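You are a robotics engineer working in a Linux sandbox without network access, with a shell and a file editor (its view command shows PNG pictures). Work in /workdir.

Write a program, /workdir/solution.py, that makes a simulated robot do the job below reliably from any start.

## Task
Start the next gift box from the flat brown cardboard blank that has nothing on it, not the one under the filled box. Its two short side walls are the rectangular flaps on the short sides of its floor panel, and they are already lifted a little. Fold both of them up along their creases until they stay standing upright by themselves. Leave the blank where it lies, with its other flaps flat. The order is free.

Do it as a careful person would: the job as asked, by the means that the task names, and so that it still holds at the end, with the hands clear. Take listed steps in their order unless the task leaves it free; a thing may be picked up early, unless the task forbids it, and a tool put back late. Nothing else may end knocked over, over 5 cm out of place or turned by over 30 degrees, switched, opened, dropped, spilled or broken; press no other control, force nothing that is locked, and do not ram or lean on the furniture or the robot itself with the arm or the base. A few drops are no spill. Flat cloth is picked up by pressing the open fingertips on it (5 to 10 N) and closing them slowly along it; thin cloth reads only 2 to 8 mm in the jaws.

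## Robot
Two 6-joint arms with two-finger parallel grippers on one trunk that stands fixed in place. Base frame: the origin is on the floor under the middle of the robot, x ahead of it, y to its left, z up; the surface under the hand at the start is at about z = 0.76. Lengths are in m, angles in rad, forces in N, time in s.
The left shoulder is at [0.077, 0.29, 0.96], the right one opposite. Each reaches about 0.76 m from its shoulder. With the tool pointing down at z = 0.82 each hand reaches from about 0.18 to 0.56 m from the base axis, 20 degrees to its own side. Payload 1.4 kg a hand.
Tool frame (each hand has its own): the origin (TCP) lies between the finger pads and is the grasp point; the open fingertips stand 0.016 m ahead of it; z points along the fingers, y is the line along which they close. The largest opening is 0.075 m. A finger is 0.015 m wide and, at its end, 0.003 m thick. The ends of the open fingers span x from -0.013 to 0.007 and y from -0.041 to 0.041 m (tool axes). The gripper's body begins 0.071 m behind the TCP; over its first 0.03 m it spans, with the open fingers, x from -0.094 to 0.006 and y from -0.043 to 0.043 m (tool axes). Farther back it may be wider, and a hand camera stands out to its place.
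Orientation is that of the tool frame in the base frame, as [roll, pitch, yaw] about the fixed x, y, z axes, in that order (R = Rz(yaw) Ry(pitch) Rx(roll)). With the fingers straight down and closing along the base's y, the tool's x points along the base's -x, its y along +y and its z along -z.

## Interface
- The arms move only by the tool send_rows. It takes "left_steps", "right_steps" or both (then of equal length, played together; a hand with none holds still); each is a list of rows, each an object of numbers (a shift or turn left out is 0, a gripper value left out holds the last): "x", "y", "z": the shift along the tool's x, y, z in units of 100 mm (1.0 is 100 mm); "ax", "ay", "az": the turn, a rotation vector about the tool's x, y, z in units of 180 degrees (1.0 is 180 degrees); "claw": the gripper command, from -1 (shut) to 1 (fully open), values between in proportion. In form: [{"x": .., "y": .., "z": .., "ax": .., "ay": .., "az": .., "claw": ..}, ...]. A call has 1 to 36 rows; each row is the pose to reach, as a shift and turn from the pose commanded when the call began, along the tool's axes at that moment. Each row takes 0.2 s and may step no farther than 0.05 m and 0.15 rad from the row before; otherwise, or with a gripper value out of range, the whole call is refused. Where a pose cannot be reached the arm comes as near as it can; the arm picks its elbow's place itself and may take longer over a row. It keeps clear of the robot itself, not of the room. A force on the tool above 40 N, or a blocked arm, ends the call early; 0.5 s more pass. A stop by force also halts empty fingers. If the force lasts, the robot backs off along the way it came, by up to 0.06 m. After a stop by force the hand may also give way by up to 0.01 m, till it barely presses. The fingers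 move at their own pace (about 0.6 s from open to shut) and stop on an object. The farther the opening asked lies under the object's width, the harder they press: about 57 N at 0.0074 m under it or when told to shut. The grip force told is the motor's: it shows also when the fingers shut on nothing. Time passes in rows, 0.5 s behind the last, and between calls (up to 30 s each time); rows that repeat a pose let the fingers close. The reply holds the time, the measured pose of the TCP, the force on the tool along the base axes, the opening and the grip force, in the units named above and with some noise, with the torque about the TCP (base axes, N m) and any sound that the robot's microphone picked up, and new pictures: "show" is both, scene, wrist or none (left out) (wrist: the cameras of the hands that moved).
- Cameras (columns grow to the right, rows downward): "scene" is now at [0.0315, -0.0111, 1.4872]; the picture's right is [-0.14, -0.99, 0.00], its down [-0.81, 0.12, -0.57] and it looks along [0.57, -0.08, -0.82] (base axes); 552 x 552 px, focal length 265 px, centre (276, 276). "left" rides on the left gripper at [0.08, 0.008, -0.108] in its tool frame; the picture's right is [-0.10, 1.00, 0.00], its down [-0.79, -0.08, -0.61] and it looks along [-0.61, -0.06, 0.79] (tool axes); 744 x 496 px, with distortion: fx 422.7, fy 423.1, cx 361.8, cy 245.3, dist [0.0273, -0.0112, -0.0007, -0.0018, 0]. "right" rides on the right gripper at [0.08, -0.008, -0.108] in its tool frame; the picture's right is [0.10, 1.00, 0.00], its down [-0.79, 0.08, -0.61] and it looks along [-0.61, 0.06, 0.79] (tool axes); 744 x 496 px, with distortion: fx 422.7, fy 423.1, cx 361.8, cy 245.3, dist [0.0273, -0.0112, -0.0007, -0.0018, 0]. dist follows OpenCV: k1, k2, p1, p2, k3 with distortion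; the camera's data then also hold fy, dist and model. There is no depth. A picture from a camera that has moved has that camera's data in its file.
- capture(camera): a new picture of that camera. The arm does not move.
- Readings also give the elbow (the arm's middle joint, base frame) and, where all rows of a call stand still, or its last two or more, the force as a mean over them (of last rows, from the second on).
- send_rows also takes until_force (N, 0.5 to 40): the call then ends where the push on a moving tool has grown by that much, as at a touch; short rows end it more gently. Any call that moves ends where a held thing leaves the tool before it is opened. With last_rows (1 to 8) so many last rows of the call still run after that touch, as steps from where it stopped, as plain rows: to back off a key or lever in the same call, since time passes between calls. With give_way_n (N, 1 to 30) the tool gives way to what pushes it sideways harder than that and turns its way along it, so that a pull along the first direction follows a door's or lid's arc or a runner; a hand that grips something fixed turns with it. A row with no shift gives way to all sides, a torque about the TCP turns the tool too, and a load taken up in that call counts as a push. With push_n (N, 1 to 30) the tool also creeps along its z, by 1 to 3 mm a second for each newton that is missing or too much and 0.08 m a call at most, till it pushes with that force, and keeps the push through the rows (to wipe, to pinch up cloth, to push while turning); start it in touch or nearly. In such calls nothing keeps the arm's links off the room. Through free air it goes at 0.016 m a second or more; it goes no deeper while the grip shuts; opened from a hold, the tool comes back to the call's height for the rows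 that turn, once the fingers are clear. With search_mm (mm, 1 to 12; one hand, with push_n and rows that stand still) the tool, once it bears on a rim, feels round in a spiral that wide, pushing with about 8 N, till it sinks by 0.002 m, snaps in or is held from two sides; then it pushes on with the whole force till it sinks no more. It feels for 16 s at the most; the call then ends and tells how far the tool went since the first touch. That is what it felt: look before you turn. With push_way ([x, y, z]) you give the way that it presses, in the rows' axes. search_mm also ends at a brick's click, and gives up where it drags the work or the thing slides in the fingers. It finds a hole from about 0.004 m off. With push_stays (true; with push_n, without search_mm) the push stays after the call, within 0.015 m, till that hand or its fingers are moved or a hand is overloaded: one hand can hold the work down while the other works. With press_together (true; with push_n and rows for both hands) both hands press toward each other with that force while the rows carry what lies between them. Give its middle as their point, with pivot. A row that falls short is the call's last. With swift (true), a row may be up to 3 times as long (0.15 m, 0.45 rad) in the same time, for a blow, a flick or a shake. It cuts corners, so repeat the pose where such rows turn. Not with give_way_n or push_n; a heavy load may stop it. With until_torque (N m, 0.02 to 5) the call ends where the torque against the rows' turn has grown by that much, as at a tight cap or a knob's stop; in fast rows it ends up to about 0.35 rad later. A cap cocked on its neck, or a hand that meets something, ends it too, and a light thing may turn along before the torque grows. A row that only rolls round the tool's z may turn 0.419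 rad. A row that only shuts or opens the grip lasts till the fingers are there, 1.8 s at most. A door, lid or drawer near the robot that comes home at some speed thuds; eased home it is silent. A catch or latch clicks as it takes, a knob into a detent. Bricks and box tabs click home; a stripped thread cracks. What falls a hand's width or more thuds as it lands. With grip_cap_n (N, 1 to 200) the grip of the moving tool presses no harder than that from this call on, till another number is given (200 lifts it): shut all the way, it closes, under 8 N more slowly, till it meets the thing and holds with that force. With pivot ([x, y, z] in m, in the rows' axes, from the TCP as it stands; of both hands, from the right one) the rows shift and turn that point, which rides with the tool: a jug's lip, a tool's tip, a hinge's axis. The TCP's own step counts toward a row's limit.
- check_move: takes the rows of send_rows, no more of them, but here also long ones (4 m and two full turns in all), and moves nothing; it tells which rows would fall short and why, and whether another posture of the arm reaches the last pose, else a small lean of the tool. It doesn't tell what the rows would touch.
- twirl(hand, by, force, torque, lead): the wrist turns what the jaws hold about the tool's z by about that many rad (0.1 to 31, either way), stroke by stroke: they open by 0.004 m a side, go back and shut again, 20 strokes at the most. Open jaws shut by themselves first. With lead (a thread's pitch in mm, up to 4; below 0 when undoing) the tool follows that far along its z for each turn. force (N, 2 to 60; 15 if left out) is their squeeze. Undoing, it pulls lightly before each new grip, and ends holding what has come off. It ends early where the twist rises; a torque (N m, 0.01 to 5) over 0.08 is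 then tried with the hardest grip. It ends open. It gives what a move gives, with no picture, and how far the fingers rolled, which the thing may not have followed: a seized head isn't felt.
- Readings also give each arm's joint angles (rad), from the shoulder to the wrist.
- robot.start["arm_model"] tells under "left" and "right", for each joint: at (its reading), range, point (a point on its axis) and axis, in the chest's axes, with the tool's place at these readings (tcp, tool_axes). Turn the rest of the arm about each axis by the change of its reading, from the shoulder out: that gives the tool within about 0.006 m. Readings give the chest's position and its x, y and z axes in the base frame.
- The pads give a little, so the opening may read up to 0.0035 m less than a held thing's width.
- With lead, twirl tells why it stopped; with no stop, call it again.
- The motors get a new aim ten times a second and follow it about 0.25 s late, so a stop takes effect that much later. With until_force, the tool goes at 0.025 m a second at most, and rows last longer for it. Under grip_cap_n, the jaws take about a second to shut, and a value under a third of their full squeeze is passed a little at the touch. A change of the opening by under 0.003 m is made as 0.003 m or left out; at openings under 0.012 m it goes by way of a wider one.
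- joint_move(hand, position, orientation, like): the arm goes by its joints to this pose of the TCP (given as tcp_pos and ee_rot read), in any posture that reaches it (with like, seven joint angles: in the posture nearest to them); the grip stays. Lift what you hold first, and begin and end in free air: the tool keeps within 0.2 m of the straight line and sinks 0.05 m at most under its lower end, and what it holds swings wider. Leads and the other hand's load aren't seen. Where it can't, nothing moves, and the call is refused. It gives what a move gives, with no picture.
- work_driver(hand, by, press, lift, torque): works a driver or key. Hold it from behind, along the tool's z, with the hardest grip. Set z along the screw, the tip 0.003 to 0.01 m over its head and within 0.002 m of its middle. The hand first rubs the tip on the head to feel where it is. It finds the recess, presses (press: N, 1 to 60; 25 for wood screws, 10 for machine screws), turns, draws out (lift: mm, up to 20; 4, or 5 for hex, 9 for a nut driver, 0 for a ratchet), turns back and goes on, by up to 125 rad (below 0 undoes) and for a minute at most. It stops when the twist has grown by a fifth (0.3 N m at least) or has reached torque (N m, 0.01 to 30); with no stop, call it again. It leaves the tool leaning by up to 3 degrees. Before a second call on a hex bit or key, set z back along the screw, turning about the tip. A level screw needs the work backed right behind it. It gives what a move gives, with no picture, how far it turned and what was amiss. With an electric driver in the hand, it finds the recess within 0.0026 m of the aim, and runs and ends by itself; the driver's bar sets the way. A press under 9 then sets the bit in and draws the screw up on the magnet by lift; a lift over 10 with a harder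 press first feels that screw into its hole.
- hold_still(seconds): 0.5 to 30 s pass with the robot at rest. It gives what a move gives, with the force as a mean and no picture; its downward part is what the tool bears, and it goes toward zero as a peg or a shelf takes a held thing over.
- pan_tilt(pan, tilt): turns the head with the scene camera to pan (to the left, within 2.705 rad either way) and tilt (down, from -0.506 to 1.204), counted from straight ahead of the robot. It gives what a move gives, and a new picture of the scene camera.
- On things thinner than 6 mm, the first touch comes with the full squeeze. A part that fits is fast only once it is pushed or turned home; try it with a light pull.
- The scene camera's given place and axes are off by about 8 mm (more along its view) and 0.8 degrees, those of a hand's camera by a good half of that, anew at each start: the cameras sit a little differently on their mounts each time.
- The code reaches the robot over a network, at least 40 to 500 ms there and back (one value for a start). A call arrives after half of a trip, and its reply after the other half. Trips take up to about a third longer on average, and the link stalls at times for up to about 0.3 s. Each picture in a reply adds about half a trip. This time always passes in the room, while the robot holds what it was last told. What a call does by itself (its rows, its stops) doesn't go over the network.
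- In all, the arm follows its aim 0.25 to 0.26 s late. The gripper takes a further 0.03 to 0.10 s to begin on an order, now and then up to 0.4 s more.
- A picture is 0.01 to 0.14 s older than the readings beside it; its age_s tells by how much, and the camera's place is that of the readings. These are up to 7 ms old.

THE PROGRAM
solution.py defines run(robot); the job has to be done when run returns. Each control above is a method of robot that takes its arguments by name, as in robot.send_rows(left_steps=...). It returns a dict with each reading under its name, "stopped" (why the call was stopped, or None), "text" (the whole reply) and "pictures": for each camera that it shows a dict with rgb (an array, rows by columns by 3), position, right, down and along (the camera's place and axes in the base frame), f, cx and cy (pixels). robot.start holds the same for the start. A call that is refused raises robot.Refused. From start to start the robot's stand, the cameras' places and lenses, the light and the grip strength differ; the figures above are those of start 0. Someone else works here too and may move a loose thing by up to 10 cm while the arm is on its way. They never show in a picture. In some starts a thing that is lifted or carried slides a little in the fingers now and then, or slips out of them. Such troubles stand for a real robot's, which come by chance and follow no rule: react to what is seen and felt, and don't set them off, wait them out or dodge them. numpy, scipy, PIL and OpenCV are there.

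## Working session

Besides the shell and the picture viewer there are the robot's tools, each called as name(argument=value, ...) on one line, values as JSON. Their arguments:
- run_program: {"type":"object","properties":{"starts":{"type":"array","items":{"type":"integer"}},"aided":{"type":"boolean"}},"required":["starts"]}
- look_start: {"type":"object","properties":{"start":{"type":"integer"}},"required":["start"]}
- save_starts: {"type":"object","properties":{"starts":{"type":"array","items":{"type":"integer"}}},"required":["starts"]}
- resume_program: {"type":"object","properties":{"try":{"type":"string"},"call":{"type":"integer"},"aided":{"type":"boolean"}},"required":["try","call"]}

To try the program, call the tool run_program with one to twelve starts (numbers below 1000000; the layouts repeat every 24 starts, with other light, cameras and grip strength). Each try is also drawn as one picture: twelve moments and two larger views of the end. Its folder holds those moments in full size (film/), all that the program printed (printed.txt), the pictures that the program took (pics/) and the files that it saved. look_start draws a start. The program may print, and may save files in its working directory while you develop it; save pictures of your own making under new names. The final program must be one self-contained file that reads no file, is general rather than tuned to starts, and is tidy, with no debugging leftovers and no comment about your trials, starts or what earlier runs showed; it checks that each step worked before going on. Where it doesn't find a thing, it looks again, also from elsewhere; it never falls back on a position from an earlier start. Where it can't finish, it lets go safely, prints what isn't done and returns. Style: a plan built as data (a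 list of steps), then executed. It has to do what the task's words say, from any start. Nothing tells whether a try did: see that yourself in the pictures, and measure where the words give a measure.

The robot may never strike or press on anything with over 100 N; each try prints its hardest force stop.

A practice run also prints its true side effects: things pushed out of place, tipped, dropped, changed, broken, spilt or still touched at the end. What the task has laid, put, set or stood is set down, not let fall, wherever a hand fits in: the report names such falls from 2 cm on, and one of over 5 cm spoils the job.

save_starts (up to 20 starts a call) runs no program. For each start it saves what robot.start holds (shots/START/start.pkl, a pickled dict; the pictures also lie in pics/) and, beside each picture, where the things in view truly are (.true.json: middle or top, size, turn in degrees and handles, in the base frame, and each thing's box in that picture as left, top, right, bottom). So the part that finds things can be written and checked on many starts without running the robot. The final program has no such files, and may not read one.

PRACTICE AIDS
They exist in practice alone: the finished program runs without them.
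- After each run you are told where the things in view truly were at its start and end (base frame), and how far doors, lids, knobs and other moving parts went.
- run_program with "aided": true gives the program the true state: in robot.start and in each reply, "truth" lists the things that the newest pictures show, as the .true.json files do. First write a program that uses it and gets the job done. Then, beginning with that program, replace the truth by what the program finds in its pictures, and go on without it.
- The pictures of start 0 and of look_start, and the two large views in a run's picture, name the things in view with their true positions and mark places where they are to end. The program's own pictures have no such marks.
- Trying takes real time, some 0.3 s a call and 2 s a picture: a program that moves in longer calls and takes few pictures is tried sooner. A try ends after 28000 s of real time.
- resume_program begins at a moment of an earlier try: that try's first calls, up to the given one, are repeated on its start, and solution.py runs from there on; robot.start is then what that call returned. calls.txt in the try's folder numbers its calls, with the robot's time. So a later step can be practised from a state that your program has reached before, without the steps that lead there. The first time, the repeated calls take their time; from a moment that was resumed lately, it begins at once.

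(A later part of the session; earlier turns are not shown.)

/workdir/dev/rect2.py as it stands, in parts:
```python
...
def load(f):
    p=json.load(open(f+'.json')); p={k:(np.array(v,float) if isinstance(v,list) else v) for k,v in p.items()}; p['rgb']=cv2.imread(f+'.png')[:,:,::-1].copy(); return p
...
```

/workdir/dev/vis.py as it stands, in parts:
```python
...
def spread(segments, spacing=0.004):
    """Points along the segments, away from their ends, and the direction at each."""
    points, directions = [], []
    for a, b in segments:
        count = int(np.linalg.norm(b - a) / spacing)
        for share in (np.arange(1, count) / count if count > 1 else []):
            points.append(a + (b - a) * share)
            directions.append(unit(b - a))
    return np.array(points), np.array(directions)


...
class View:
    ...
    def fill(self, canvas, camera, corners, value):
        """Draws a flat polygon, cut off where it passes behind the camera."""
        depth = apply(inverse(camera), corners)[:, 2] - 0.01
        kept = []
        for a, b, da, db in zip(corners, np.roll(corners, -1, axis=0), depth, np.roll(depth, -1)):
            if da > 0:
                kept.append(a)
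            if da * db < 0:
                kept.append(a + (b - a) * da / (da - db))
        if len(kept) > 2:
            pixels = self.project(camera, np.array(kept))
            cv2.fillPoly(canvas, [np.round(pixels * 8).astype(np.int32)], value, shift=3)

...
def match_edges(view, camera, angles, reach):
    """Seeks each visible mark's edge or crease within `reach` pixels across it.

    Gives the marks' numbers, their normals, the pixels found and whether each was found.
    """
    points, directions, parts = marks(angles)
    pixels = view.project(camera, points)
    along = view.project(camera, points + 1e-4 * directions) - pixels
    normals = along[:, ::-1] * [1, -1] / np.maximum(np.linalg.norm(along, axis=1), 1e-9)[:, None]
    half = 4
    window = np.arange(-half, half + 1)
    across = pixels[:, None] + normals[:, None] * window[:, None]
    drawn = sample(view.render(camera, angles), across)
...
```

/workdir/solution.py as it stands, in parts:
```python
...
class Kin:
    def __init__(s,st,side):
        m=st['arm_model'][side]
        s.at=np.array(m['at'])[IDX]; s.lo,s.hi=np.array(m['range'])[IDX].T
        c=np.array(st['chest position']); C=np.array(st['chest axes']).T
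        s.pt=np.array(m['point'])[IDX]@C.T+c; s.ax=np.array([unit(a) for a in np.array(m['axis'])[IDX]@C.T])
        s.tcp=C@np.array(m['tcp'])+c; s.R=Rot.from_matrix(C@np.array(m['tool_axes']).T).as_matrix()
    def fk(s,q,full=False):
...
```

```bash
cd /workdir; cat > dev/tr2.py <<'E'
import json,glob,numpy as np,pickle,os
for i in [3]+list(range(24,43))+[51]:
    th={}
    for c in ['scene','left','right']:
        for t in json.load(open(f'shots/{i}/pics/000_{c}.true.json'))['things']: th[t['name']]=t
    s=pickle.load(open(f'shots/{i}/start.pkl','rb'))
    b=th.get('flat box blank') or th['lower blank left wall']
    print(i,b['centre'],b.get('yaw'),s['left_tcp_pos'],s['left_ee_rot'],s['right_tcp_pos'],s['right_ee_rot'],s['left_finger_gap'])
E
python3 dev/tr2.py; python3 -c "
import pickle
l=pickle.load(open('/workdir/runs/005_start0/log.pkl','rb'))
print([ (list(r),r['text']) for t,c,r in l if t.startswith('cap')][0])"
```

```text
3 [0.42, 0.061, 0.776] None [0.3352, 0.512, 0.921] [3.128, 0.001, -3.138] [0.2979, -0.1485, 1.0219] [3.131, 0.002, -3.138] 0.075
24 [0.502, -0.021, 0.761] -45.0 [0.3065, 0.1336, 1.0119] [3.138, 0.007, 3.136] [0.2879, -0.1678, 0.9955] [3.133, 0.0, -3.142] 0.0749
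25 [0.431, 0.049, 0.761] -45.0 [0.3423, 0.1993, 0.9732] [3.138, 0.007, -3.14] [0.3677, -0.143, 0.9422] [3.133, 0.003, -3.14] 0.075
26 [0.467, 0.014, 0.761] -45.0 [0.3531, 0.1805, 0.9546] [3.14, 0.012, -3.141] [0.3014, -0.1439, 0.9629] [3.135, 0.002, -3.141] 0.0751
27 [0.502, -0.021, 0.761] -45.0 [0.3607, 0.1602, 0.9212] [3.138, 0.003, 3.138] [0.3452, -0.1911, 0.9208] [3.131, 0.004, -3.14] 0.075
28 [0.431, 0.05, 0.761] -45.0 [0.3035, 0.1408, 1.0206] [3.14, 0.007, 3.14] [0.3116, -0.1166, 0.975] [3.135, 0.0, -3.138] 0.0751
29 [0.467, 0.014, 0.761] -45.0 [0.3818, 0.1772, 0.9212] [3.137, 0.003, 3.142] [0.3533, -0.1739, 0.9421] [3.136, -0.003, -3.14] 0.0751
30 [0.502, -0.021, 0.761] -45.0 [0.3721, 0.1354, 0.9216] [3.14, 0.009, 3.14] [0.3647, -0.2103, 0.9207] [3.133, 0.009, -3.14] 0.0749
31 [0.431, 0.049, 0.761] -45.0 [0.2984, 0.1523, 1.0085] [3.14, 0.005, 3.14] [0.3678, -0.1424, 0.921] [3.134, 0.001, -3.14] 0.075
32 [0.467, 0.014, 0.761] -45.0 [0.2974, 0.1499, 1.0007] [-3.132, -0.002, 3.141] [0.2592, -0.0824, 1.0014] [3.131, 0.0, -3.14] 0.0751
33 [0.431, 0.049, 0.761] -45.0 [0.3037, 0.1373, 0.9954] [-3.136, -0.004, 3.14] [0.3207, -0.0876, 0.9212] [3.131, -0.002, -3.138] 0.075
34 [0.467, 0.014, 0.761] -45.0 [0.3717, 0.1326, 0.9217] [-3.135, 0.003, 3.14] [0.3171, -0.0964, 0.9667] [3.138, -0.007, -3.135] 0.0749
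35 [0.431, 0.049, 0.761] -45.0 [0.3586, 0.1646, 0.9449] [-3.136, 0.0, -3.14] [0.3249, -0.0721, 0.9211] [3.133, 0.0, -3.14] 0.0749
36 [0.467, 0.014, 0.761] -45.0 [0.3028, 0.141, 0.9894] [3.138, 0.003, 3.14] [0.3055, -0.1344, 0.9779] [3.136, -0.002, 3.14] 0.075
37 [0.431, 0.05, 0.761] -45.0 [0.3027, 0.14, 0.9753] [-3.138, -0.005, -3.14] [0.3268, -0.0665, 0.921] [3.133, 0.002, -3.138] 0.0749
38 [0.467, 0.014, 0.761] -45.0 [0.3051, 0.1332, 0.9794] [3.131, -0.007, 3.138] [0.3131, -0.1145, 0.9447] [3.133, 0.002, 3.141] 0.0751
39 [0.467, 0.014, 0.761] -45.0 [0.303, 0.1384, 0.9947] [-3.131, 0.002, 3.14] [0.2579, -0.0854, 0.9926] [3.135, -0.002, -3.138] 0.075
40 [0.467, 0.014, 0.761] -45.0 [0.3095, 0.1252, 0.9665] [-3.136, -0.001, 3.142] [0.3186, -0.0945, 0.9736] [3.135, -0.002, -3.14] 0.0751
41 [0.467, 0.014, 0.761] -45.0 [0.294, 0.1598, 1.0123] [3.136, 0.005, 3.14] [0.2978, -0.1509, 0.9783] [3.134, 0.002, 3.14] 0.0749
42 [0.467, 0.014, 0.761] -45.0 [0.3039, 0.1374, 1.009] [-3.137, -0.002, 3.14] [0.3207, -0.0898, 0.9622] [3.133, 0.0, -3.138] 0.075
51 [0.502, -0.021, 0.761] -45.0 [0.3733, 0.1294, 0.9214] [3.138, 0.005, 3.137] [0.3632, -0.1542, 0.9212] [3.131, 0.003, -3.138] 0.0749
(['stopped', 'text', 'taken', 'truth', 'pictures'], 'taken')
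```

```bash
cd /workdir; cat > dev/main.py <<'E'
"""Folds the two short side walls of the bare gift-box blank upright.

The head camera finds the blank by its die-cut outline. For each wall, a hand's
camera then fits a model of the blank to its pictures, which tells where the
fingertip is and how far the wall has turned. The shut fingers sweep the wall up
along its arc and finish with small, measured pushes.
"""
from dataclasses import dataclass
from itertools import product

import cv2
import numpy as np
from numpy.linalg import inv, norm
from scipy.spatial.transform import Rotation

PLAN = [
    ("raise_hands",),
    ("find_blank",),
    ("stand_up", "right"),
    ("stand_up", "left"),
    ("check_walls",),
]

UP = np.array([0.0, 0.0, 1.0])
TABLE_Z = 0.761
UPRIGHT = np.pi / 2
AIM_TOLERANCE = np.radians(1.5)      # pushing ends this near to upright
UPRIGHT_TOLERANCE = np.radians(5)    # a free wall this near to upright is done
FIRST_STOP = np.radians(72)          # the sweep ends here, measured pushes do the rest
ATTEMPTS = 5

# The blank in its own frame: origin in the middle of the floor panel, x along the
# floor's long sides, y toward the lid, z up. Wall angles count from lying flat.
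HINGE_X = 0.089
HINGE_Z = -0.0009
WALL_HEIGHT = 0.0607
WALL_HALF_WIDTH = 0.0667
WALL_SIGN = {"left": -1, "right": 1}
HALF_OUTLINE_MM = [
    (0, -121.5), (6.5, -124), (9, -130.5), (148.5, -129.3), (148.5, -90.3), (138.2, -84.6),
    (124.2, -90.4), (118.6, -72), (89, -70.2), (89, 69.5), (153, 70.5), (153, 129), (84, 129),
    (107.5, 162.7), (119.2, 165.3), (118.4, 150), (124, 146.8), (137, 151.5), (141.2, 158),
    (141.2, 206.4), (84.5, 262.5), (83, 267), (82, 283.8), (74.7, 289.6), (0, 289.8)]
HALF_CREASES_MM = [
    ((0, -68.4), (89, -68.4)), ((0, 68.3), (89, 68.3)), ((0, 130.3), (85, 130.3)),
    ((0, 265.3), (83, 265.3)), ((88.8, -130), (88.8, -72)), ((89, -67), (89, 67)),
    ((88.8, 71), (88.8, 129)), ((85, 132), (85, 263))]

# The shut hand in the tool frame; its sections are (z, least x, most x, half y).
HAND_SECTIONS_MM = [(16, -8, 7, 3), (-8, -25, 7, 6), (-25, -44, 7, 12), (-47, -80, 7, 23),
                    (-55, -94, 7, 24), (-56, -94, 7, 46), (-75, -94, 7, 46)]
HAND = np.array([[(x, y, z) for x in (least, most) for y in (-half, half)]
                 for z, least, most, half in HAND_SECTIONS_MM]) / 1000
TIP = np.array([0.006, 0.0, 0.016])
CAMERA_CORNER = np.array([0.105, 0.0, -0.1])

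TRAVEL_HEIGHT = 0.10    # the fingertip's height over the table between pushes
SURVEY_HEIGHT = 0.17
BELOW_EDGE = 0.017      # the fingertip's depth below the wall's free edge
LEAST_HEIGHT = 0.008
STAND_OFF = 0.022       # the finger's distance from the wall while it goes down or up


class Setback(Exception):
    """A step did not work out; it may be tried again after a new look."""


# ------------------------------------------------------------------ geometry

def unit(vector):
    return np.asarray(vector, float) / norm(vector)


def turn(rotation_vector):
    return cv2.Rodrigues(np.asarray(rotation_vector, float))[0]


def turn_vector(matrix):
    return Rotation.from_matrix(matrix).as_rotvec()


def pose(rotation, position):
    matrix = np.eye(4)
    matrix[:3, :3], matrix[:3, 3] = rotation, position
    return matrix


def apply(matrix, points):
    return np.asarray(points) @ matrix[:3, :3].T + matrix[:3, 3]


def shifted(matrix, shift):
    return pose(matrix[:3, :3], matrix[:3, 3] + shift)


def distance_between(a, b):
    """How far two poses lie apart, as a length and an angle."""
    return norm(a[:3, 3] - b[:3, 3]), norm(turn_vector(a[:3, :3].T @ b[:3, :3]))


def tool_axes(pointing, heading):
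    """Tool axes with the fingers along `pointing` and the camera facing along `heading`."""
    z = unit(pointing)
    x = unit(z * (heading @ z) - heading)
    return np.column_stack([x, np.cross(z, x), z])


def tool_with_tip_at(axes, tip):
    return pose(axes, tip - axes @ TIP)


# ------------------------------------------------------------ the blank's model

def on_table(points_mm):
    points = np.array(points_mm, float) / 1000
    return np.concatenate([points, np.zeros(points.shape[:-1] + (1,))], axis=-1)


def spread(segments, spacing):
    """Points along the segments, away from their ends, and the direction at each."""
    points, directions = [], []
    for a, b in segments:
        for share in np.linspace(0, 1, int(norm(b - a) / spacing) + 1)[1:-1]:
            points.append(a + (b - a) * share)
            directions.append(unit(b - a))
    return np.array(points), np.array(directions)


OUTLINE = on_table(HALF_OUTLINE_MM + [(-x, y) for x, y in HALF_OUTLINE_MM[-2:0:-1]])
CREASES = np.concatenate([on_table(HALF_CREASES_MM), on_table(HALF_CREASES_MM) * [-1, 1, 1]])
WALL_CORNERS = np.array([[0, -1, 0], [1, -1, 0], [1, 1, 0], [0, 1, 0]]) * [WALL_HEIGHT, WALL_HALF_WIDTH, 0]
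RIM_MARKS = spread(zip(OUTLINE, np.roll(OUTLINE, -1, axis=0)), 0.004)
CREASE_MARKS = spread(CREASES, 0.004)
WALL_MARKS = spread(zip(WALL_CORNERS, WALL_CORNERS[1:]), 0.003)
MARK_PARTS = np.repeat(["rim", "crease", *WALL_SIGN],
                       [len(group[0]) for group in (RIM_MARKS, CREASE_MARKS, WALL_MARKS, WALL_MARKS)])


def wall_frame(wall, angle):
    """A wall in the blank's frame: x from its crease to its free edge, z out of its brown face."""
    sign, c, s = WALL_SIGN[wall], np.cos(angle), np.sin(angle)
    return pose([[sign * c, 0, -sign * s], [0, 1, 0], [s, 0, c]], [sign * HINGE_X, 0, HINGE_Z])


def marks(angles):
    """Points on all edges and creases of the blank, and the line's direction at each."""
    groups = [RIM_MARKS, CREASE_MARKS]
    for wall in WALL_SIGN:
        frame = wall_frame(wall, angles[wall])
        groups.append((apply(frame, WALL_MARKS[0]), WALL_MARKS[1] @ frame[:3, :3].T))
    return tuple(np.concatenate(column) for column in zip(*groups))


def behind_wall(points, eye, frame):
    a, b = apply(inv(frame), points), apply(inv(frame), eye)
    crosses = (a[:, 2] * b[2] < 0) & (np.abs(a[:, 2]) > 1e-5)
    hit = a + (b - a) * (a[:, 2] / np.where(crosses, a[:, 2] - b[2], 1))[:, None]
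    return crosses & (hit[:, 0] > 0) & (hit[:, 0] < WALL_HEIGHT) & (np.abs(hit[:, 1]) < WALL_HALF_WIDTH)


# -------------------------------------------------------------------- vision

def ramp(value, zero, one):
    return np.clip((value - zero) / (one - zero), 0, 1)


def sample(image, pixels):
    pixels = pixels.astype(np.float32)
    return cv2.remap(image, pixels[..., 0], pixels[..., 1], cv2.INTER_LINEAR)


def card_map(rgb):
    """Per pixel, 1 where it has the colour of the card's brown face and 0 elsewhere."""
    red, green, blue = np.log(rgb + 20).transpose(2, 0, 1)
    brown = ramp(red - blue, 0.03, 0.2) * ramp(red - green, 0.42, 0.28)
    sure = rgb[..., 1][(brown > 0.9) & (green - blue > 0.14) & (rgb[..., 1] > 60)]
    level = np.median(sure) if sure.size else 255
    return (brown * ramp(rgb[..., 1], 0.35 * level, 0.55 * level)).astype(np.float32)


def camera_pose(picture):
    axes = np.column_stack([picture["right"], picture["down"], picture["along"]])
    return pose(Rotation.from_matrix(axes).as_matrix(), picture["position"])


class View:
    """An undistorted picture: where it shows card, how bright it is, and where it tells anything."""

    def __init__(self, picture):
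        self.camera = camera_pose(picture)
        self.lens = np.array([[picture["f"], 0, picture["cx"]],
                              [0, picture.get("fy", picture["f"]), picture["cy"]], [0, 0, 1.0]])
        distortion = np.array(picture.get("dist", np.zeros(5)), float)
        rgb = cv2.undistort(np.array(picture["rgb"], np.float32), self.lens, distortion)
        rgb = cv2.GaussianBlur(rgb, (0, 0), 1.0)
        self.card = card_map(rgb)
        self.shade = np.log(rgb[..., 1] + 20)
        inside = cv2.undistort(np.ones_like(self.card), self.lens, distortion) > 0.99
        self.known = cv2.erode(inside.astype(np.float32), np.ones((5, 5)))

    def project(self, camera, points):
        local = apply(inv(camera), points)
        return local[..., :2] / np.maximum(local[..., 2:], 1e-3) * np.diag(self.lens)[:2] + self.lens[:2, 2]

    def mask_hand(self, mount, margin):
        """Marks as unknown what the camera's own hand may hide."""
        free = np.ones(self.card.shape, np.uint8)
        for piece in zip(HAND, HAND[1:]):
            pixels = self.project(mount, np.concatenate(piece))
            cv2.fillConvexPoly(free, cv2.convexHull(pixels.astype(np.int32)), 0)
        self.known[(cv2.distanceTransform(free, cv2.DIST_L2, 3) < margin) & (self.card < 0.5)] = 0

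    def fill(self, canvas, camera, corners, value):
        """Draws a flat polygon, cut off where it passes behind the camera."""
        depth = apply(inv(camera), corners)[:, 2] - 0.01
        kept = []
        for a, b, depth_a, depth_b in zip(corners, np.roll(corners, -1, axis=0), depth, np.roll(depth, -1)):
            if depth_a > 0:
                kept.append(a)
            if depth_a * depth_b < 0:
                kept.append(a + (b - a) * depth_a / (depth_a - depth_b))
        if len(kept) > 2:
            pixels = self.project(camera, np.array(kept))
            cv2.fillPoly(canvas, [np.round(pixels * 8).astype(np.int32)], value, shift=3)

    def render(self, camera, angles):
        """The card map that the blank would give; the walls' outer faces are not brown."""
        canvas = np.zeros(self.card.shape, np.float32)
        self.fill(canvas, camera, OUTLINE, 1)
        for wall in sorted(angles, key=lambda name: WALL_SIGN[name] * camera[0, 3]):
            frame = wall_frame(wall, angles[wall])
            brown_face = apply(inv(frame), camera[:3, 3])[2] > 0
            self.fill(canvas, camera, apply(frame, WALL_CORNERS), int(brown_face))
        return canvas


def search_table(view, camera, middle, span, yaws):
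    """The blank's pose on the table at which its outline best covers the card in view."""
    cell, radius = 0.005, 0.33
    steps = np.arange(-span - radius, span + radius + cell / 2, cell)
    x, y = np.meshgrid(middle[0] + steps, middle[1] + steps)
    ground = np.dstack([x, y, np.full_like(x, TABLE_Z)])
    evidence = sample((2 * view.card - 1) * view.known, view.project(camera, ground))
    size = 2 * round(radius / cell) + 1
    wall_places = [apply(wall_frame(wall, 0), WALL_CORNERS * [1.5, 1, 1]) for wall in WALL_SIGN]
    best_score, best = -np.inf, None
    for yaw in yaws:
        axes = turn(UP * yaw)
        outline, *walls = (np.round((corners @ axes.T)[:, :2] / cell + size // 2).astype(np.int32)
                           for corners in [OUTLINE, *wall_places])
        body = cv2.fillPoly(np.zeros((size, size), np.float32), [outline], 1)
        template = cv2.fillPoly(3 * body - 2 * cv2.dilate(body, np.ones((9, 9))), walls, 0)
        _, score, _, (column, row) = cv2.minMaxLoc(cv2.matchTemplate(evidence, template, cv2.TM_CCORR))
        if score > best_score:
            best_score, best = score, pose(axes, ground[row + size // 2, column + size // 2])
    return best


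def match_edges(view, camera, angles, reach):
    """Seeks each visible mark's edge or crease within `reach` pixels across it.

    Gives the marks' numbers, their normals, the pixels found and whether each was found.
    """
    half = 4
    window = np.arange(-half, half + 1)
    points, directions = marks(angles)
    pixels = view.project(camera, points)
    along = view.project(camera, points + 1e-4 * directions) - pixels
    normals = along[:, ::-1] * [1, -1] / np.maximum(norm(along, axis=1), 1e-9)[:, None]

    across = pixels[:, None] + normals[:, None] * window[:, None]
    drawn = sample(view.render(camera, angles), across)
    before, after = drawn[:, :half - 1].mean(axis=1), drawn[:, half + 2:].mean(axis=1)
    crease = MARK_PARTS == "crease"
    visible = np.where(crease, np.minimum(before, after), np.abs(before - after)) > 0.9
    visible &= (sample(view.known, across).min(axis=1) > 0.99) & (apply(inv(camera), points)[:, 2] > 0.03)
    for wall, angle in angles.items():
        visible &= ~behind_wall(points, camera[:3, 3], wall_frame(wall, angle))
    chosen = np.flatnonzero(visible)
    if not chosen.size:
        return chosen, normals[chosen], pixels[chosen], visible[chosen]
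    normals = np.where((before < after)[:, None], -normals, normals)[chosen]
    pixels, crease = pixels[chosen], crease[chosen]

    shifts = np.arange(-reach, reach + 1)
    line = pixels[:, None] + normals[:, None] * np.arange(-reach - half, reach + half + 1)[:, None]
    card, shade, known = (np.lib.stride_tricks.sliding_window_view(sample(image, line), len(window), axis=1)
                          for image in (view.card, view.shade, view.known))
    fall = card[..., :half].mean(axis=2) - card[..., half + 1:].mean(axis=2)
    darkness = np.maximum(np.minimum(shade[..., :1], shade[..., -1:]) - shade, 0)
    dip = np.tanh(darkness[..., half] / 0.08) * np.minimum(card[..., 0], card[..., -1])
    strength = np.where(crease[:, None], dip, fall) * (known.min(axis=2) > 0.99)
    best = np.argmax(strength * (1 - 0.3 * np.abs(shifts) / (reach + half)), axis=1)
    at = np.arange(len(chosen)), best
    fine = np.where(crease, darkness[at] @ window / (darkness[at].sum(axis=1) + 1e-9),
                    card[at].sum(axis=1) - half - 0.5)
    return chosen, normals, pixels + normals * (shifts[best] + fine)[:, None], strength[at] > 0.45


@dataclass
class Fit:
    """The model laid over a view: the camera's pose in the blank's frame, and the wall angles."""
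    camera: np.ndarray
    angles: dict
    doubts: dict    # each angle's standard deviation
    hits: int       # marks that lie on an edge or crease
    share: float    # their share of the visible marks

    @property
    def sound(self):
        return self.hits >= 80 and self.share >= 0.7


def fit_edges(view, camera, angles, slack, reaches):
    """Draws the model onto the view's edges; `slack` tells how far off the camera's pose may be."""
    slack = np.r_[slack, 0.2, 0.2]

    def state(x):
        return (pose(turn(x[3:6]) @ camera[:3, :3], camera[:3, 3] + x[:3]),
                {wall: angles[wall] + change for wall, change in zip(WALL_SIGN, x[6:])})

    def misfit(x):
        moved_camera, moved_angles = state(x)
        return ((view.project(moved_camera, marks(moved_angles)[0][chosen]) - found) * normals).sum(axis=1)

    x = np.zeros(8)
    for reach in reaches:
        chosen, normals, found, good = match_edges(view, *state(x), reach)
        scale = max(reach / 4, 0.8)
        for _ in range(3):
            error = misfit(x)
            slope = np.column_stack([(misfit(x + 1e-5 * axis) - error) / 1e-5 for axis in np.eye(8)])
            weight = good / (1 + (error / scale) ** 2) ** 2 / (10 * scale ** 2)
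            covariance = inv(slope.T @ (slope * weight[:, None]) + np.diag(slack ** -2))
            x = x - covariance @ (slope.T @ (weight * error) + x / slack ** 2)
    hits = int((good & (np.abs(misfit(x)) < 2)).sum())
    doubts = dict(zip(WALL_SIGN, np.sqrt(np.diag(covariance)[6:])))
    return Fit(*state(x), doubts, hits, hits / max(len(chosen), 1))


def scan_angles(view, camera, angles, walls):
    """For each of the walls, the angle at which its picture agrees best with the view."""
    evidence = (2 * view.card - 1) * view.known
    angles = dict(angles)
    for wall in walls:
        trials = np.radians(np.arange(0, 121, 3))
        scores = np.array([np.vdot(evidence, view.render(camera, {**angles, wall: trial})) for trial in trials])
        angles[wall] = trials[np.argmax(scores - 100 * np.abs(trials - angles[wall]))]
    return angles


def fit_model(view, camera, angles, walls, slack, reach):
    """Fits the model from a rough camera pose, with the given walls' angles sought anew."""
    reaches = [r for r in (reach, reach, 30, 20, 12, 8, 4, 3) if r <= reach]
    fits = []
    for start in (angles, scan_angles(view, camera, angles, walls)):
        rough = fit_edges(view, camera, start, slack, reaches)
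        start = scan_angles(view, rough.camera, start, walls)
        fits.append(fit_edges(view, rough.camera, start, slack, [12, 8, 4, 3]))
    return max(fits, key=lambda fit: fit.hits * fit.share)


def mount_from_fingertip(view, mount):
    """The camera's pose on the hand, corrected by where the shut fingertip shows against the card."""
    half = 45
    column, row = np.round(view.project(mount, TIP)).astype(int)
    patch = view.card[row - half:row + half, column - half:column + half]
    dark = cv2.morphologyEx((patch < 0.5).astype(np.uint8), cv2.MORPH_OPEN, np.ones((5, 5)))
    labels = cv2.connectedComponents(dark)[1]
    finger = labels == np.bincount(labels[-1], weights=dark[-1]).argmax()
    rows, columns = np.nonzero(finger & (dark > 0))
    if not rows.size or rows.min() < 3 or not 5 <= (rows == rows.min() + 6).sum() <= 24:
        return None
    seen = [columns[rows < rows.min() + 4].mean() + column - half, rows.min() - 0.5 + row - half, 1]
    expected = apply(inv(mount), TIP)
    ray = unit(inv(view.lens) @ seen)
    return shifted(mount, mount[:3, :3] @ (expected - ray * norm(expected)))


# ---------------------------------------------------------------------- arms

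class Arm:
    """One arm: its kinematics, its moves with the fingers shut, and its camera."""

    JOINTS = [0, 1, 3, 4, 5, 6]

    def __init__(self, robot, side):
        self.robot, self.side = robot, side
        model = robot.start["arm_model"][side]
        chest = pose(Rotation.from_matrix(np.transpose(robot.start["chest axes"])).as_matrix(),
                     robot.start["chest position"])
        self.model_joints = np.array(model["at"])[self.JOINTS]
        self.limits = np.array(model["range"])[self.JOINTS].T
        self.limits[0, 2] = 0.3     # keeps the elbow bent
        self.points = apply(chest, model["point"])[self.JOINTS]
        self.axes = np.array([chest[:3, :3] @ unit(model["axis"][joint]) for joint in self.JOINTS])
        self.model_tool = chest @ pose(Rotation.from_matrix(np.transpose(model["tool_axes"])).as_matrix(),
                                       model["tcp"])
        self.read(robot.start)
        self.aim = self.tool    # the pose last commanded, from which rows count
        self.given_mount = inv(self.tool) @ camera_pose(robot.start["pictures"][side])
        self.true_mount = None

    @property
    def mount(self):
        return self.given_mount if self.true_mount is None else self.true_mount

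    @property
    def tip(self):
        return apply(self.tool, TIP)

    def read(self, reply):
        self.tool = pose(Rotation.from_euler("xyz", reply[f"{self.side}_ee_rot"]).as_matrix(),
                         reply[f"{self.side}_tcp_pos"])
        self.joints = np.array(reply[f"{self.side}_joint angles"])[self.JOINTS]
        self.gap = reply[f"{self.side}_finger_gap"]

    def forward(self, joints):
        """The tool's pose at these joint angles, and a point and the direction of each joint's axis."""
        moved, points, axes = np.eye(4), [], []
        for point, axis, change in zip(self.points, self.axes, joints - self.model_joints):
            points.append(apply(moved, point))
            axes.append(moved[:3, :3] @ axis)
            rotation = turn(axis * change)
            moved = moved @ pose(rotation, point - rotation @ point)
        return moved @ self.model_tool, np.array(points), np.array(axes)

    def solve(self, goal, margin=0.08):
        """Joint angles that reach the pose and keep a margin to their ends, or None."""
        joints = self.joints
        for _ in range(40):
            tool, points, axes = self.forward(joints)
            error = np.r_[goal[:3, 3] - tool[:3, 3], 0.2 * turn_vector(goal[:3, :3] @ tool[:3, :3].T)]
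            if norm(error) < 2e-4:
                return joints
            slope = np.vstack([np.cross(axes, tool[:3, 3] - points).T, 0.2 * axes.T])
            step = np.linalg.solve(slope.T @ slope + 1e-5 * np.eye(6), slope.T @ error)
            joints = np.clip(joints + step * min(1, 0.4 / np.abs(step).max()),
                             self.limits[0] + margin, self.limits[1] - margin)
        return None

    def reaches(self, *goals):
        return all(self.solve(goal) is not None for goal in goals)

    def heading_to(self, point):
        return unit((point - self.points[0]) * [1, 1, 0])

    def play(self, poses, **options):
        """Moves through the poses, one row each, and comes to rest at the last."""
        poses = poses + [poses[-1]] * 3
        for first in range(0, len(poses), 36):
            batch = poses[first:first + 36]
            rows = []
            for step in (inv(self.aim) @ goal for goal in batch):
                values = np.r_[step[:3, 3] * 10, turn_vector(step[:3, :3]) / np.pi, -1]
                rows.append(dict(zip(("x", "y", "z", "ax", "ay", "az", "claw"), values.tolist())))
            reply = self.robot.send_rows(**{f"{self.side}_steps": rows}, **options)
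            self.read(reply)
            if reply["stopped"] or "out of reach" in reply["text"]:
                self.aim = self.tool
                raise Setback(f"the {self.side} arm stopped short ({reply['stopped'] or 'out of reach'})")
            self.aim = batch[-1]
        if distance_between(self.tool, self.aim)[0] > 0.03:
            self.aim = self.tool
            raise Setback(f"the {self.side} arm did not arrive")

    def swing_to(self, goal):
        """Goes through free air by turning all joints evenly, so every row can be reached."""
        start, end = self.solve(self.aim, margin=0), self.solve(goal)
        if end is None:
            raise Setback(f"the {self.side} arm can't reach that far")
        start = self.joints if start is None else start
        for count in range(2, 200):
            poses = [self.forward(joints)[0] for joints in np.linspace(start, end, count)]
            if all(np.all(np.less(distance_between(a, b), (0.03, 0.1))) for a, b in zip(poses, poses[1:])):
                break
        self.play(poses)

    def shift(self, *shifts, step=0.015, **options):
        """Goes in straight lines through the shifts, all counted from where the hand is."""
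        poses = []
        for a, b in zip((np.zeros(3),) + shifts, shifts):
            count = int(norm(b - a) / step) + 2
            poses += [shifted(self.aim, point) for point in np.linspace(a, b, count)[1:]]
        self.play(poses, **options)

    def rise_to(self, height):
        """Goes straight up till the fingertip is that high over the table, or as high as it can."""
        for rise in np.arange(TABLE_Z + height - self.tip[2], 0.01, -0.01):
            if self.solve(shifted(self.aim, UP * rise), margin=0.03) is not None:
                return self.shift(UP * rise)

    def park(self):
        """Goes high up and to its own side, clear of the table and of the head camera's view."""
        ahead = np.array([1.0, 0, 0])
        place = self.points[0] * [1, 1, 0] + ahead * 0.25 + UP * (TABLE_Z + 0.26)
        goal = tool_with_tip_at(tool_axes(0.4 * ahead - UP, ahead), place)
        if distance_between(self.aim, goal)[0] > 0.02:
            self.rise_to(0.22)
            self.swing_to(goal)

    def view(self):
        view = View(self.robot.capture(camera=self.side)["pictures"][self.side])
        self.tool = view.camera @ inv(self.given_mount)
        return view


# ------------------------------------------------------------------- pushing

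class Stroke:
    """A push against one face of a wall, and the hand's attitude for it, in the blank's frame.

    A place is given by its distance from the crease toward the pushed face's side and by
    its height. The wall's slope counts from that side, so a push always makes it grow.
    """

    def __init__(self, wall, from_outside, along, lean, tilt, roll):
        """`along` is the place on the crease. The fingers lean the way of the push and tilt along the crease."""
        self.wall, self.from_outside = wall, from_outside
        self.back = np.array([WALL_SIGN[wall] * (1.0 if from_outside else -1.0), 0, 0])
        self.origin = np.array([WALL_SIGN[wall] * HINGE_X, along, 0])
        crease = np.array([0, -np.sign(along), 0])
        self.axes = tool_axes(np.tan(tilt) * crease - np.tan(lean) * self.back - UP,
                              np.cos(roll) * crease + np.sin(roll) * self.back)
        self.hand = (HAND - TIP) @ self.axes.T

    def slope(self, angles):
        return angles[self.wall] if self.from_outside else np.pi - angles[self.wall]

    def clearance(self):
        """How high the hand's body and camera are over the fingertip."""
        return min(self.hand[3:, :, 2].min(), (self.axes @ (CAMERA_CORNER - TIP))[2])

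    def place(self, distance, height):
        return self.origin + self.back * distance + UP * height

    def touch(self, slope, height):
        """The fingertip's distance at which the fingers just touch the wall."""
        points = np.linspace(self.hand[:-1], self.hand[1:], 12).reshape(-1, 3)
        below_edge = height + points[:, 2] <= max(WALL_HEIGHT * np.sin(slope), height + 0.003)
        points = points[below_edge]
        return np.max((height + points[:, 2]) / np.tan(slope) - points @ self.back)

    @staticmethod
    def height(slope):
        return max(WALL_HEIGHT * np.sin(slope) - BELOW_EDGE, LEAST_HEIGHT)

    def contact(self, slope):
        return self.place(self.touch(slope, self.height(slope)), self.height(slope))

    def beside(self, slope, height=None):
        """A place from which the fingers go down or up past the wall's edge."""
        distance = WALL_HEIGHT * max(np.cos(slope), 0) + STAND_OFF
        return self.place(distance, self.height(slope) if height is None else height)


def choose_stroke(arms, blank, wall, angles):
    """The arm and the stroke with which the fingers get best under the wall."""
    from_outside = angles[wall] < UPRIGHT
    middle = apply(blank, [WALL_SIGN[wall] * HINGE_X, 0, 0])
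    other = apply(blank, [-WALL_SIGN[wall] * HINGE_X, 0, 0])
    sides = ("left", "right") if middle[1] > other[1] else ("right", "left")
    options = sorted(product((25, 20, 15, 10, 0), (0, 10, 20, 30, 35, 40, 45), (0.02, 0.04), (0, 45)),
                     key=lambda o: -1.5 * o[0] + o[1] + 200 * o[2] + 0.5 * o[3])
    for arm, (lean, tilt, along, roll) in product((arms[side] for side in sides), options):
        near_end = np.sign(apply(inv(blank), arm.points[0])[1] - 0.1)
        stroke = Stroke(wall, from_outside, near_end * along, *np.radians([lean, tilt, roll]))
        slope = stroke.slope(angles)
        places = [stroke.beside(slope), stroke.beside(slope, TRAVEL_HEIGHT),
                  stroke.beside(slope) + 0.012 * stroke.back,
                  stroke.contact(UPRIGHT) - 0.012 * stroke.back, stroke.beside(UPRIGHT, TRAVEL_HEIGHT)]
        if stroke.clearance() > 0.025 and arm.reaches(*(blank @ tool_with_tip_at(stroke.axes, p) for p in places)):
            return arm, stroke
    raise Setback(f"the {wall} wall is out of reach")


class Guide:
    """Steers one arm by its camera. Each look corrects where the arm's readings put the blank."""

    SLACK = np.array([0.02, 0.02, 0.015, 0.07, 0.07, 0.07])

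    def __init__(self, arm, blank, angles):
        self.arm, self.blank, self.angles = arm, blank, angles
        self.skew = np.eye(3)   # turns the tool's read axes into its true ones

    @property
    def tip(self):
        return apply(inv(self.blank), self.arm.tip)

    def camera(self):
        """Where the camera truly is, in the base frame."""
        return tool_with_tip_at(self.arm.tool[:3, :3] @ self.skew, self.arm.tip) @ self.arm.mount

    def look(self, walls, reach, view=None):
        view = view or self.arm.view()
        view.mask_hand(self.arm.mount, 35 if self.arm.true_mount is None else 18)
        fit = fit_model(view, inv(self.blank) @ self.camera(), self.angles, walls, self.SLACK, reach)
        tool = self.blank @ fit.camera @ inv(self.arm.mount)
        skew = self.arm.tool[:3, :3].T @ tool[:3, :3]
        if not fit.sound or norm(turn_vector(skew)) > np.radians(12):
            raise Setback(f"the {self.arm.side} hand's camera doesn't show the blank where it was")
        self.blank, self.skew = shifted(self.blank, self.arm.tip - apply(tool, TIP)), skew
        seen = [wall for wall in walls if fit.doubts[wall] < np.radians(2)]
        self.angles.update({wall: fit.angles[wall] for wall in seen})
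        return seen

    def measure(self, wall, reach):
        if wall not in self.look([wall], reach):
            raise Setback(f"the {self.arm.side} hand's camera doesn't show the {wall} wall")

    def survey(self):
        """Looks down on the blank with the fingertip in front of its floor; gives the walls seen."""
        arm = self.arm
        target = apply(self.blank, [0, 0.03, 0])
        heading = arm.heading_to(target)
        for tilt in np.radians([0, 10, 20, 30]):
            axes = tool_axes(np.tan(tilt) * heading - UP, heading)
            ray = axes @ (TIP - arm.mount[:3, 3])
            goal = tool_with_tip_at(axes, target + ray * SURVEY_HEIGHT / ray[2])
            if arm.reaches(goal):
                break
        arm.swing_to(goal)
        view = arm.view()
        if arm.true_mount is None:
            arm.true_mount = mount_from_fingertip(view, arm.given_mount)
        return self.look(list(WALL_SIGN), 50, view)

    def go(self, *places, **options):
        """Takes the fingertip through places in the blank's frame."""
        self.arm.shift(*(self.blank[:3, :3] @ (place - self.tip) for place in places), **options)

    def go_exactly(self, place, **options):
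        """Goes to a place, and makes up for what the soft joints fall short."""
        for _ in range(3):
            if norm(place - self.tip) > 0.003:
                self.go(place, **options)

    def fold(self, stroke):
        """Pushes the wall upright, and leaves the hand above and beside it."""
        wall, slope = stroke.wall, stroke.slope(self.angles)
        self.arm.swing_to(self.blank @ tool_with_tip_at(stroke.axes, stroke.beside(slope, TRAVEL_HEIGHT)))
        self.measure(wall, 50)
        self.go(stroke.beside(slope, stroke.height(slope) + 0.03))
        self.measure(wall, 20)
        self.go_exactly(stroke.beside(slope), step=0.008, until_force=20)
        self.measure(wall, 20)
        if abs(stroke.slope(self.angles) - slope) > np.radians(10):
            raise Setback(f"the {wall} wall is not where it was")

        first_stop = max(FIRST_STOP, slope - np.radians(5))
        for start, end in self.sweep_stages(slope, first_stop):
            self.go(*map(stroke.contact, np.linspace(start, end, 6)), step=0.006)
        self.measure(wall, 20)
        for _ in range(10):
            slope = stroke.slope(self.angles)
            if slope > UPRIGHT - AIM_TOLERANCE:
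                break
            if slope < first_stop - np.radians(25):
                raise Setback(f"the fingers missed the {wall} wall")
            goal = min(slope + np.radians(12), UPRIGHT - 0.25 * (UPRIGHT - slope))
            height = self.tip[2]
            push = stroke.touch(slope, height) - stroke.touch(goal, height)
            self.go(self.tip - stroke.back * push, step=0.002)
            self.measure(wall, 12)
        self.go(self.tip + stroke.back * STAND_OFF, step=0.008)

    @staticmethod
    def sweep_stages(start, end):
        stops = np.linspace(start, end, int(abs(end - start) / np.radians(15)) + 2)
        return zip(stops, stops[1:])


# ----------------------------------------------------------------------- job

class Job:
    """The steps that the plan names."""

    HEAD_VIEWS = [(0.0, 1.0), (0.35, 0.9), (-0.35, 0.9), (0.0, 0.7), (0.0, 1.2)]
    HEAD_SLACK = np.array([0.04, 0.04, 0.008, 0.015, 0.015, 0.08])

    def __init__(self, robot):
        self.robot = robot
        self.arms = {side: Arm(robot, side) for side in ("left", "right")}
        self.blank = None
        self.angles = dict.fromkeys(WALL_SIGN, np.radians(30))

    def upright(self, wall):
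        return abs(self.angles[wall] - UPRIGHT) < UPRIGHT_TOLERANCE

    def raise_hands(self):
        for arm in self.arms.values():
            arm.park()

    def find_blank(self):
        """Finds the blank whose whole outline and floor lie bare."""
        for pan, tilt in self.HEAD_VIEWS:
            view = View(self.robot.pan_tilt(pan=pan, tilt=tilt)["pictures"]["scene"])
            rough = search_table(view, view.camera, (0.5, 0.0), 0.35, np.radians(np.arange(0, 360, 4)))
            fit = fit_model(view, inv(rough) @ view.camera, self.angles, [], self.HEAD_SLACK, 12)
            if fit.sound:
                blank = view.camera @ inv(fit.camera)
                self.blank = pose(turn(UP * np.arctan2(blank[1, 0], blank[0, 0])), [*blank[:2, 3], TABLE_Z])
                return
        raise Setback("the bare blank is not in sight")

    def stand_up(self, wall):
        """Folds one wall, from either side, till it is seen to stand upright with the hand off it."""
        arm = choose_stroke(self.arms, self.blank, wall, self.angles)[0]
        guide = Guide(arm, self.blank, self.angles)
        for pushes_left in (3, 2, 1, 0):
            if wall not in guide.survey():
                raise Setback(f"the {wall} wall can't be measured")
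            if self.upright(wall):
                return arm.park()
            if pushes_left:
                guide.fold(choose_stroke({side: arm for side in self.arms}, guide.blank, wall, self.angles)[1])
                arm.rise_to(TRAVEL_HEIGHT + 0.02)
        raise Setback(f"the {wall} wall doesn't stay upright")

    def check_walls(self):
        """Looks at both walls once more, and folds again what doesn't stand."""
        for wall in WALL_SIGN:
            if not self.upright(wall):
                self.stand_up(wall)

    def attempt(self, name, *arguments):
        """Runs a step; after a setback it clears the hands, looks anew and tries again."""
        for attempt in range(ATTEMPTS):
            try:
                if attempt:
                    self.raise_hands()
                    self.find_blank()
                getattr(self, name)(*arguments)
                return True
            except (Setback, self.robot.Refused) as setback:
                print(f"{name}: {setback}")
        return False


def run(robot):
    job = Job(robot)
    for step in PLAN:
        if not job.attempt(*step):
            print("Not done:", *step)
            return
    print("Both side walls stand upright.")
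E
cat > dev/tail.py <<'E'


# ---- development logging (not part of the final program)
import pickle as _pk, time as _tm
np.set_printoptions(precision=1, suppress=True, linewidth=200)
_LOG = []; _T = {}
class _Proxy:
    def __init__(s, r): s._r = r; s.start = r.start; s.Refused = r.Refused
    def __getattr__(s, n):
        def f(**k):
            r = getattr(s._r, n)(**k)
            for a in r.get('truth') or []:
                if 'lower blank' in a['name'] or a['name'] == 'flat box blank': _T[a['name'].replace('lower blank ', '')] = a
            _T['pic'] = next(iter(r['pictures'].values())) if r.get('pictures') else _T.get('pic')
            if 'time' in r: _T['t'] = r['time']
            if r.get('stopped'): print('   STOP', r['text'])
            return r
        return f
def _truth():
    if 'left wall' not in _T: return ''
    b = _T.get('flat box blank', {})
    return f"TRUE L={_T['left wall']['now']} R={_T.get('right wall',{}).get('now')} {b.get('centre')} {b.get('yaw')}"
_fm = fit_model
def fit_model(view, camera, angles, walls, slack, reach):
    a0 = dict(angles); t = _tm.time(); f = _fm(view, camera, angles, walls, slack, reach)
    _LOG.append(dict(pic=_T['pic'], known=view.known > 0.5, guess=camera, a0=a0, walls=walls, reach=reach, camera=f.camera, angles=f.angles,
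                     true={w: _T[w + ' wall']['now'] for w in WALL_SIGN if w + ' wall' in _T}, share=f.share, hits=f.hits))
    print(f"  #{len(_LOG)-1} t={_T.get('t',0):.0f} {'+'.join(w[0] for w in walls)} hits={f.hits} {f.share:.2f} ang={np.degrees(list(f.angles.values()))} sd={np.degrees(list(f.doubts.values()))} d={norm(f.camera[:3,3]-camera[:3,3])*1e3:.0f}mm/{np.degrees(distance_between(f.camera,camera)[1]):.1f} {_truth()}", end='' if walls else '\n')
    return f
_lk = Guide.look
def _look(s, *a, **k):
    try: return _lk(s, *a, **k)
    finally: print(f" tip={s.tip*1e3} readz={(s.arm.tip[2]-TABLE_Z)*1e3:.0f}")
Guide.look = _look
_cs = choose_stroke
def choose_stroke(*a):
    t = _tm.time(); arm, s = _cs(*a); z = s.axes[:, 2]
    print(f"  stroke {arm.side} {s.wall} out={s.from_outside} along={s.origin[1]} lean={np.degrees(np.arctan2(-z@s.back,-z[2])):.0f} tilt={np.degrees(np.arctan2(z[1],-z[2])):.0f} x={s.axes[:,0]} {_tm.time()-t:.1f}s")
    return arm, s
_mf = mount_from_fingertip
def mount_from_fingertip(v, m):
    r = _mf(v, m); print('  mount', None if r is None else (r - m)[:3, 3] * 1e3); return r
_run = run
def run(robot):
    try: _run(_Proxy(robot))
    finally: _pk.dump(_LOG, open('log.pkl', 'wb'))
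E
cat dev/main.py dev/tail.py > solution.py; python3 -c "import solution"
```

```text
(no output)
```

run_program(starts=[0], aided=true)

```text
start 0: the program ran to its end; ended at 98 s after 54 calls; force stops 0; side effects: none; picture: runs/008_start0/film.png
truly, at the start (base frame, m): lower blank left wall middle [0.42, 0.061, 0.776], turned to 30.0 degrees (shut 90.0, open 0.0); lower blank right wall middle [0.584, -0.103, 0.776], turned to 30.0 degrees (shut 90.0, open 0.0); lower blank left front tab middle [0.347, -0.011, 0.761], turned to 0.0 degrees (shut 90.0, open 0.0); lower blank left back tab middle [0.487, 0.135, 0.761], turned to 0.0 degrees (shut 90.0, open 0.0); lower blank front wall middle [0.432, -0.091, 0.761], turned to 0.0 degrees (shut 90.0, open 0.0); gift with a red bow middle [0.391, 0.401, 0.859], turned -44.0 degrees; lower blank right front tab middle [0.513, -0.176, 0.761], turned to -0.0 degrees (shut 90.0, open 0.0); maroon gift middle [0.39, 0.403, 0.792], turned -45.0 degrees; flat box blank middle [0.502, -0.021, 0.761], turned -45.0 degrees; lower blank left lid wing middle [0.559, 0.191, 0.761], turned to 0.0 degrees (shut 90.0, open 0.0); lower blank back wall middle [0.572, 0.049, 0.761], turned to 0.0 degrees (shut 90.0, open 0.0); lower blank lid middle [0.642, 0.119, 0.761], turned to -0.0 degrees (shut 90.0, open 0.0); lower blank right back tab middle [0.658, -0.036, 0.761], turned to 0.0 degrees (shut 90.0, open 0.0); lower blank tuck flap middle [0.698, 0.176, 0.761], turned to -0.0 degrees (shut 90.0, open 0.0)
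truly, at the end (base frame, m): lower blank left wall middle [0.439, 0.044, 0.791], turned to 89.6 degrees (shut 90.0, open 0.0); lower blank right wall middle [0.565, -0.084, 0.791], turned to 90.8 degrees (shut 90.0, open 0.0); gift with a red bow middle [0.391, 0.401, 0.859], turned -44.0 degrees; maroon gift middle [0.39, 0.403, 0.792], turned -45.0 degrees; lower blank right front tab middle [0.512, -0.175, 0.761], turned to 0.0 degrees (shut 90.0, open 0.0); lower blank front wall middle [0.432, -0.09, 0.761], turned to 0.0 degrees (shut 90.0, open 0.0); lower blank left back tab middle [0.489, 0.136, 0.761], turned to 0.0 degrees (shut 90.0, open 0.0); gift with a pink bow middle [0.529, 0.536, 0.859], turned -46.0 degrees; lower blank left lid wing middle [0.561, 0.192, 0.761], turned to 0.0 degrees (shut 90.0, open 0.0); lower blank left front tab middle [0.347, -0.009, 0.761], turned to 0.0 degrees (shut 90.0, open 0.0); flat box blank middle [0.502, -0.02, 0.761], turned -45.0 degrees; tape dispenser middle [0.423, 0.657, 0.805], turned -52.0 degrees
truly, parts that move: lower blank left wall turns from 90 (shut) to 0 (open) degrees: 30 at the start, 29.9 to 89.6 on the way, 89.6 at the end; lower blank right wall turns from 90 (shut) to 0 (open) degrees: 30 at the start, 30 to 90.8 on the way, 90.8 at the end; lower blank left front tab turns from 90 (shut) to 0 (open) degrees: 0 at the start, 0 to 0 on the way, 0 at the end; lower blank left back tab turns from 90 (shut) to 0 (open) degrees: 0 at the start, 0 to 0 on the way, 0 at the end; lower blank front wall turns from 90 (shut) to 0 (open) degrees: 0 at the start, 0 to 0 on the way, 0 at the end; lower blank right front tab turns from 90 (shut) to 0 (open) degrees: -0 at the start, -0 to -0 on the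 way, 0 at the end; lower blank left lid wing turns from 90 (shut) to 0 (open) degrees: 0 at the start, 0 to 0 on the way, 0 at the end; lower blank back wall turns from 90 (shut) to 0 (open) degrees: 0 at the start, 0 to 0 on the way, 0 at the end
2 TRUE L=30.0 R=30.0 [0.502, -0.021, 0.761] -45.0 tip=[164.6 -40.3  14.5] readz=18
  #5 t=31 r hits=278 0.86 ang=[29.8 66.3] sd=[0.8 0.7] d=7mm/0.3 TRUE L=29.9 R=66.5 [0.5, -0.019, 0.761] -46.0 tip=[112.6 -39.9  39.5] readz=44
  #6 t=34 r hits=302 0.90 ang=[29.7 77.6] sd=[0.7 0.7] d=1mm/0.1 TRUE L=29.9 R=77.9 [0.5, -0.019, 0.761] -46.0 tip=[100.9 -40.1  40.6] readz=45
  #7 t=36 r hits=305 0.89 ang=[29.7 86. ] sd=[0.6 0.7] d=0mm/0.1 TRUE L=29.9 R=86.5 [0.5, -0.019, 0.761] -46.0 tip=[ 94.5 -40.6  39.7] readz=44
  #8 t=38 r hits=308 0.90 ang=[29.6 88.4] sd=[0.6 0.7] d=1mm/0.1 TRUE L=29.9 R=88.9 [0.5, -0.019, 0.761] -46.0 tip=[ 92.8 -40.4  39.6] readz=44
  #9 t=40 r hits=313 0.90 ang=[29.6 90. ] sd=[0.6 0.6] d=1mm/0.1 TRUE L=29.9 R=90.6 [0.5, -0.019, 0.761] -46.0 tip=[ 91.7 -40.3  39.9] readz=44
  #10 t=47 l+r hits=498 0.97 ang=[31.4 89.2] sd=[1.6 0.6] d=3mm/1.1 TRUE L=29.9 R=90.8 [0.5, -0.019, 0.761] -46.0 tip=[ -12.  -119.7  168.8] readz=171
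  stroke left left out=True along=-0.02 lean=25 tilt=0 x=[ 0. -1. -0.] 0.0s
  mount [-4.1  6.1 -1.9]
  #11 t=57 l+r hits=585 0.98 ang=[29.7 90. ] sd=[ 0.4 11.5] d=16mm/1.2 TRUE L=29.9 R=90.8 [0.5, -0.019, 0.761] -46.0 tip=[-158.3   -0.3  161.1] readz=171
  stroke left left out=True along=-0.02 lean=25 tilt=0 x=[ 0. -1. -0.] 0.0s
  #12 t=62 l hits=266 0.86 ang=[29.5 89.2] sd=[0.5 1.8] d=3mm/1.4 TRUE L=29.9 R=90.8 [0.5, -0.019, 0.761] -46.0 tip=[-166.4  -16.5   96. ] readz=107
  #13 t=64 l hits=227 0.86 ang=[29.3 88.1] sd=[0.5 2.6] d=3mm/0.3 TRUE L=29.9 R=90.8 [0.5, -0.019, 0.761] -46.0 tip=[-162.3  -15.9   51. ] readz=61
  #14 t=68 l hits=257 0.92 ang=[29.3 86.8] sd=[0.3 5.3] d=1mm/0.2 TRUE L=29.9 R=90.8 [0.5, -0.019, 0.761] -46.0 tip=[-163.4  -20.5   13. ] readz=23
  #15 t=76 l hits=198 0.83 ang=[68.5 88.2] sd=[0.7 1.4] d=2mm/0.3 TRUE L=68.9 R=90.8 [0.502, -0.02, 0.761] -45.0 tip=[-107.1  -19.4   42.2] readz=53
  #16 t=79 l hits=185 0.81 ang=[79.  88.4] sd=[0.9 1.4] d=0mm/0.1 TRUE L=79.4 R=90.8 [0.502, -0.02, 0.761] -45.0 tip=[-96.5 -19.5  42.4] readz=53
  #17 t=81 l hits=179 0.79 ang=[85.7 88.4] sd=[1.1 1.5] d=0mm/0.0 TRUE L=86.2 R=90.8 [0.502, -0.02, 0.761] -45.0 tip=[-90.3 -19.5  42.7] readz=53
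  #18 t=83 l hits=171 0.78 ang=[89.  88.4] sd=[1.3 1.5] d=0mm/0.0 TRUE L=89.6 R=90.8 [0.502, -0.02, 0.761] -45.0 tip=[-87.4 -18.8  43. ] readz=54
  #19 t=92 l+r hits=584 0.97 ang=[88.3 86.7] sd=[0.4 4.9] d=4mm/1.9 TRUE L=89.6 R=90.8 [0.502, -0.02, 0.761] -45.0 tip=[-137.5   14.6  173.1] readz=183
Both side walls stand upright.
```

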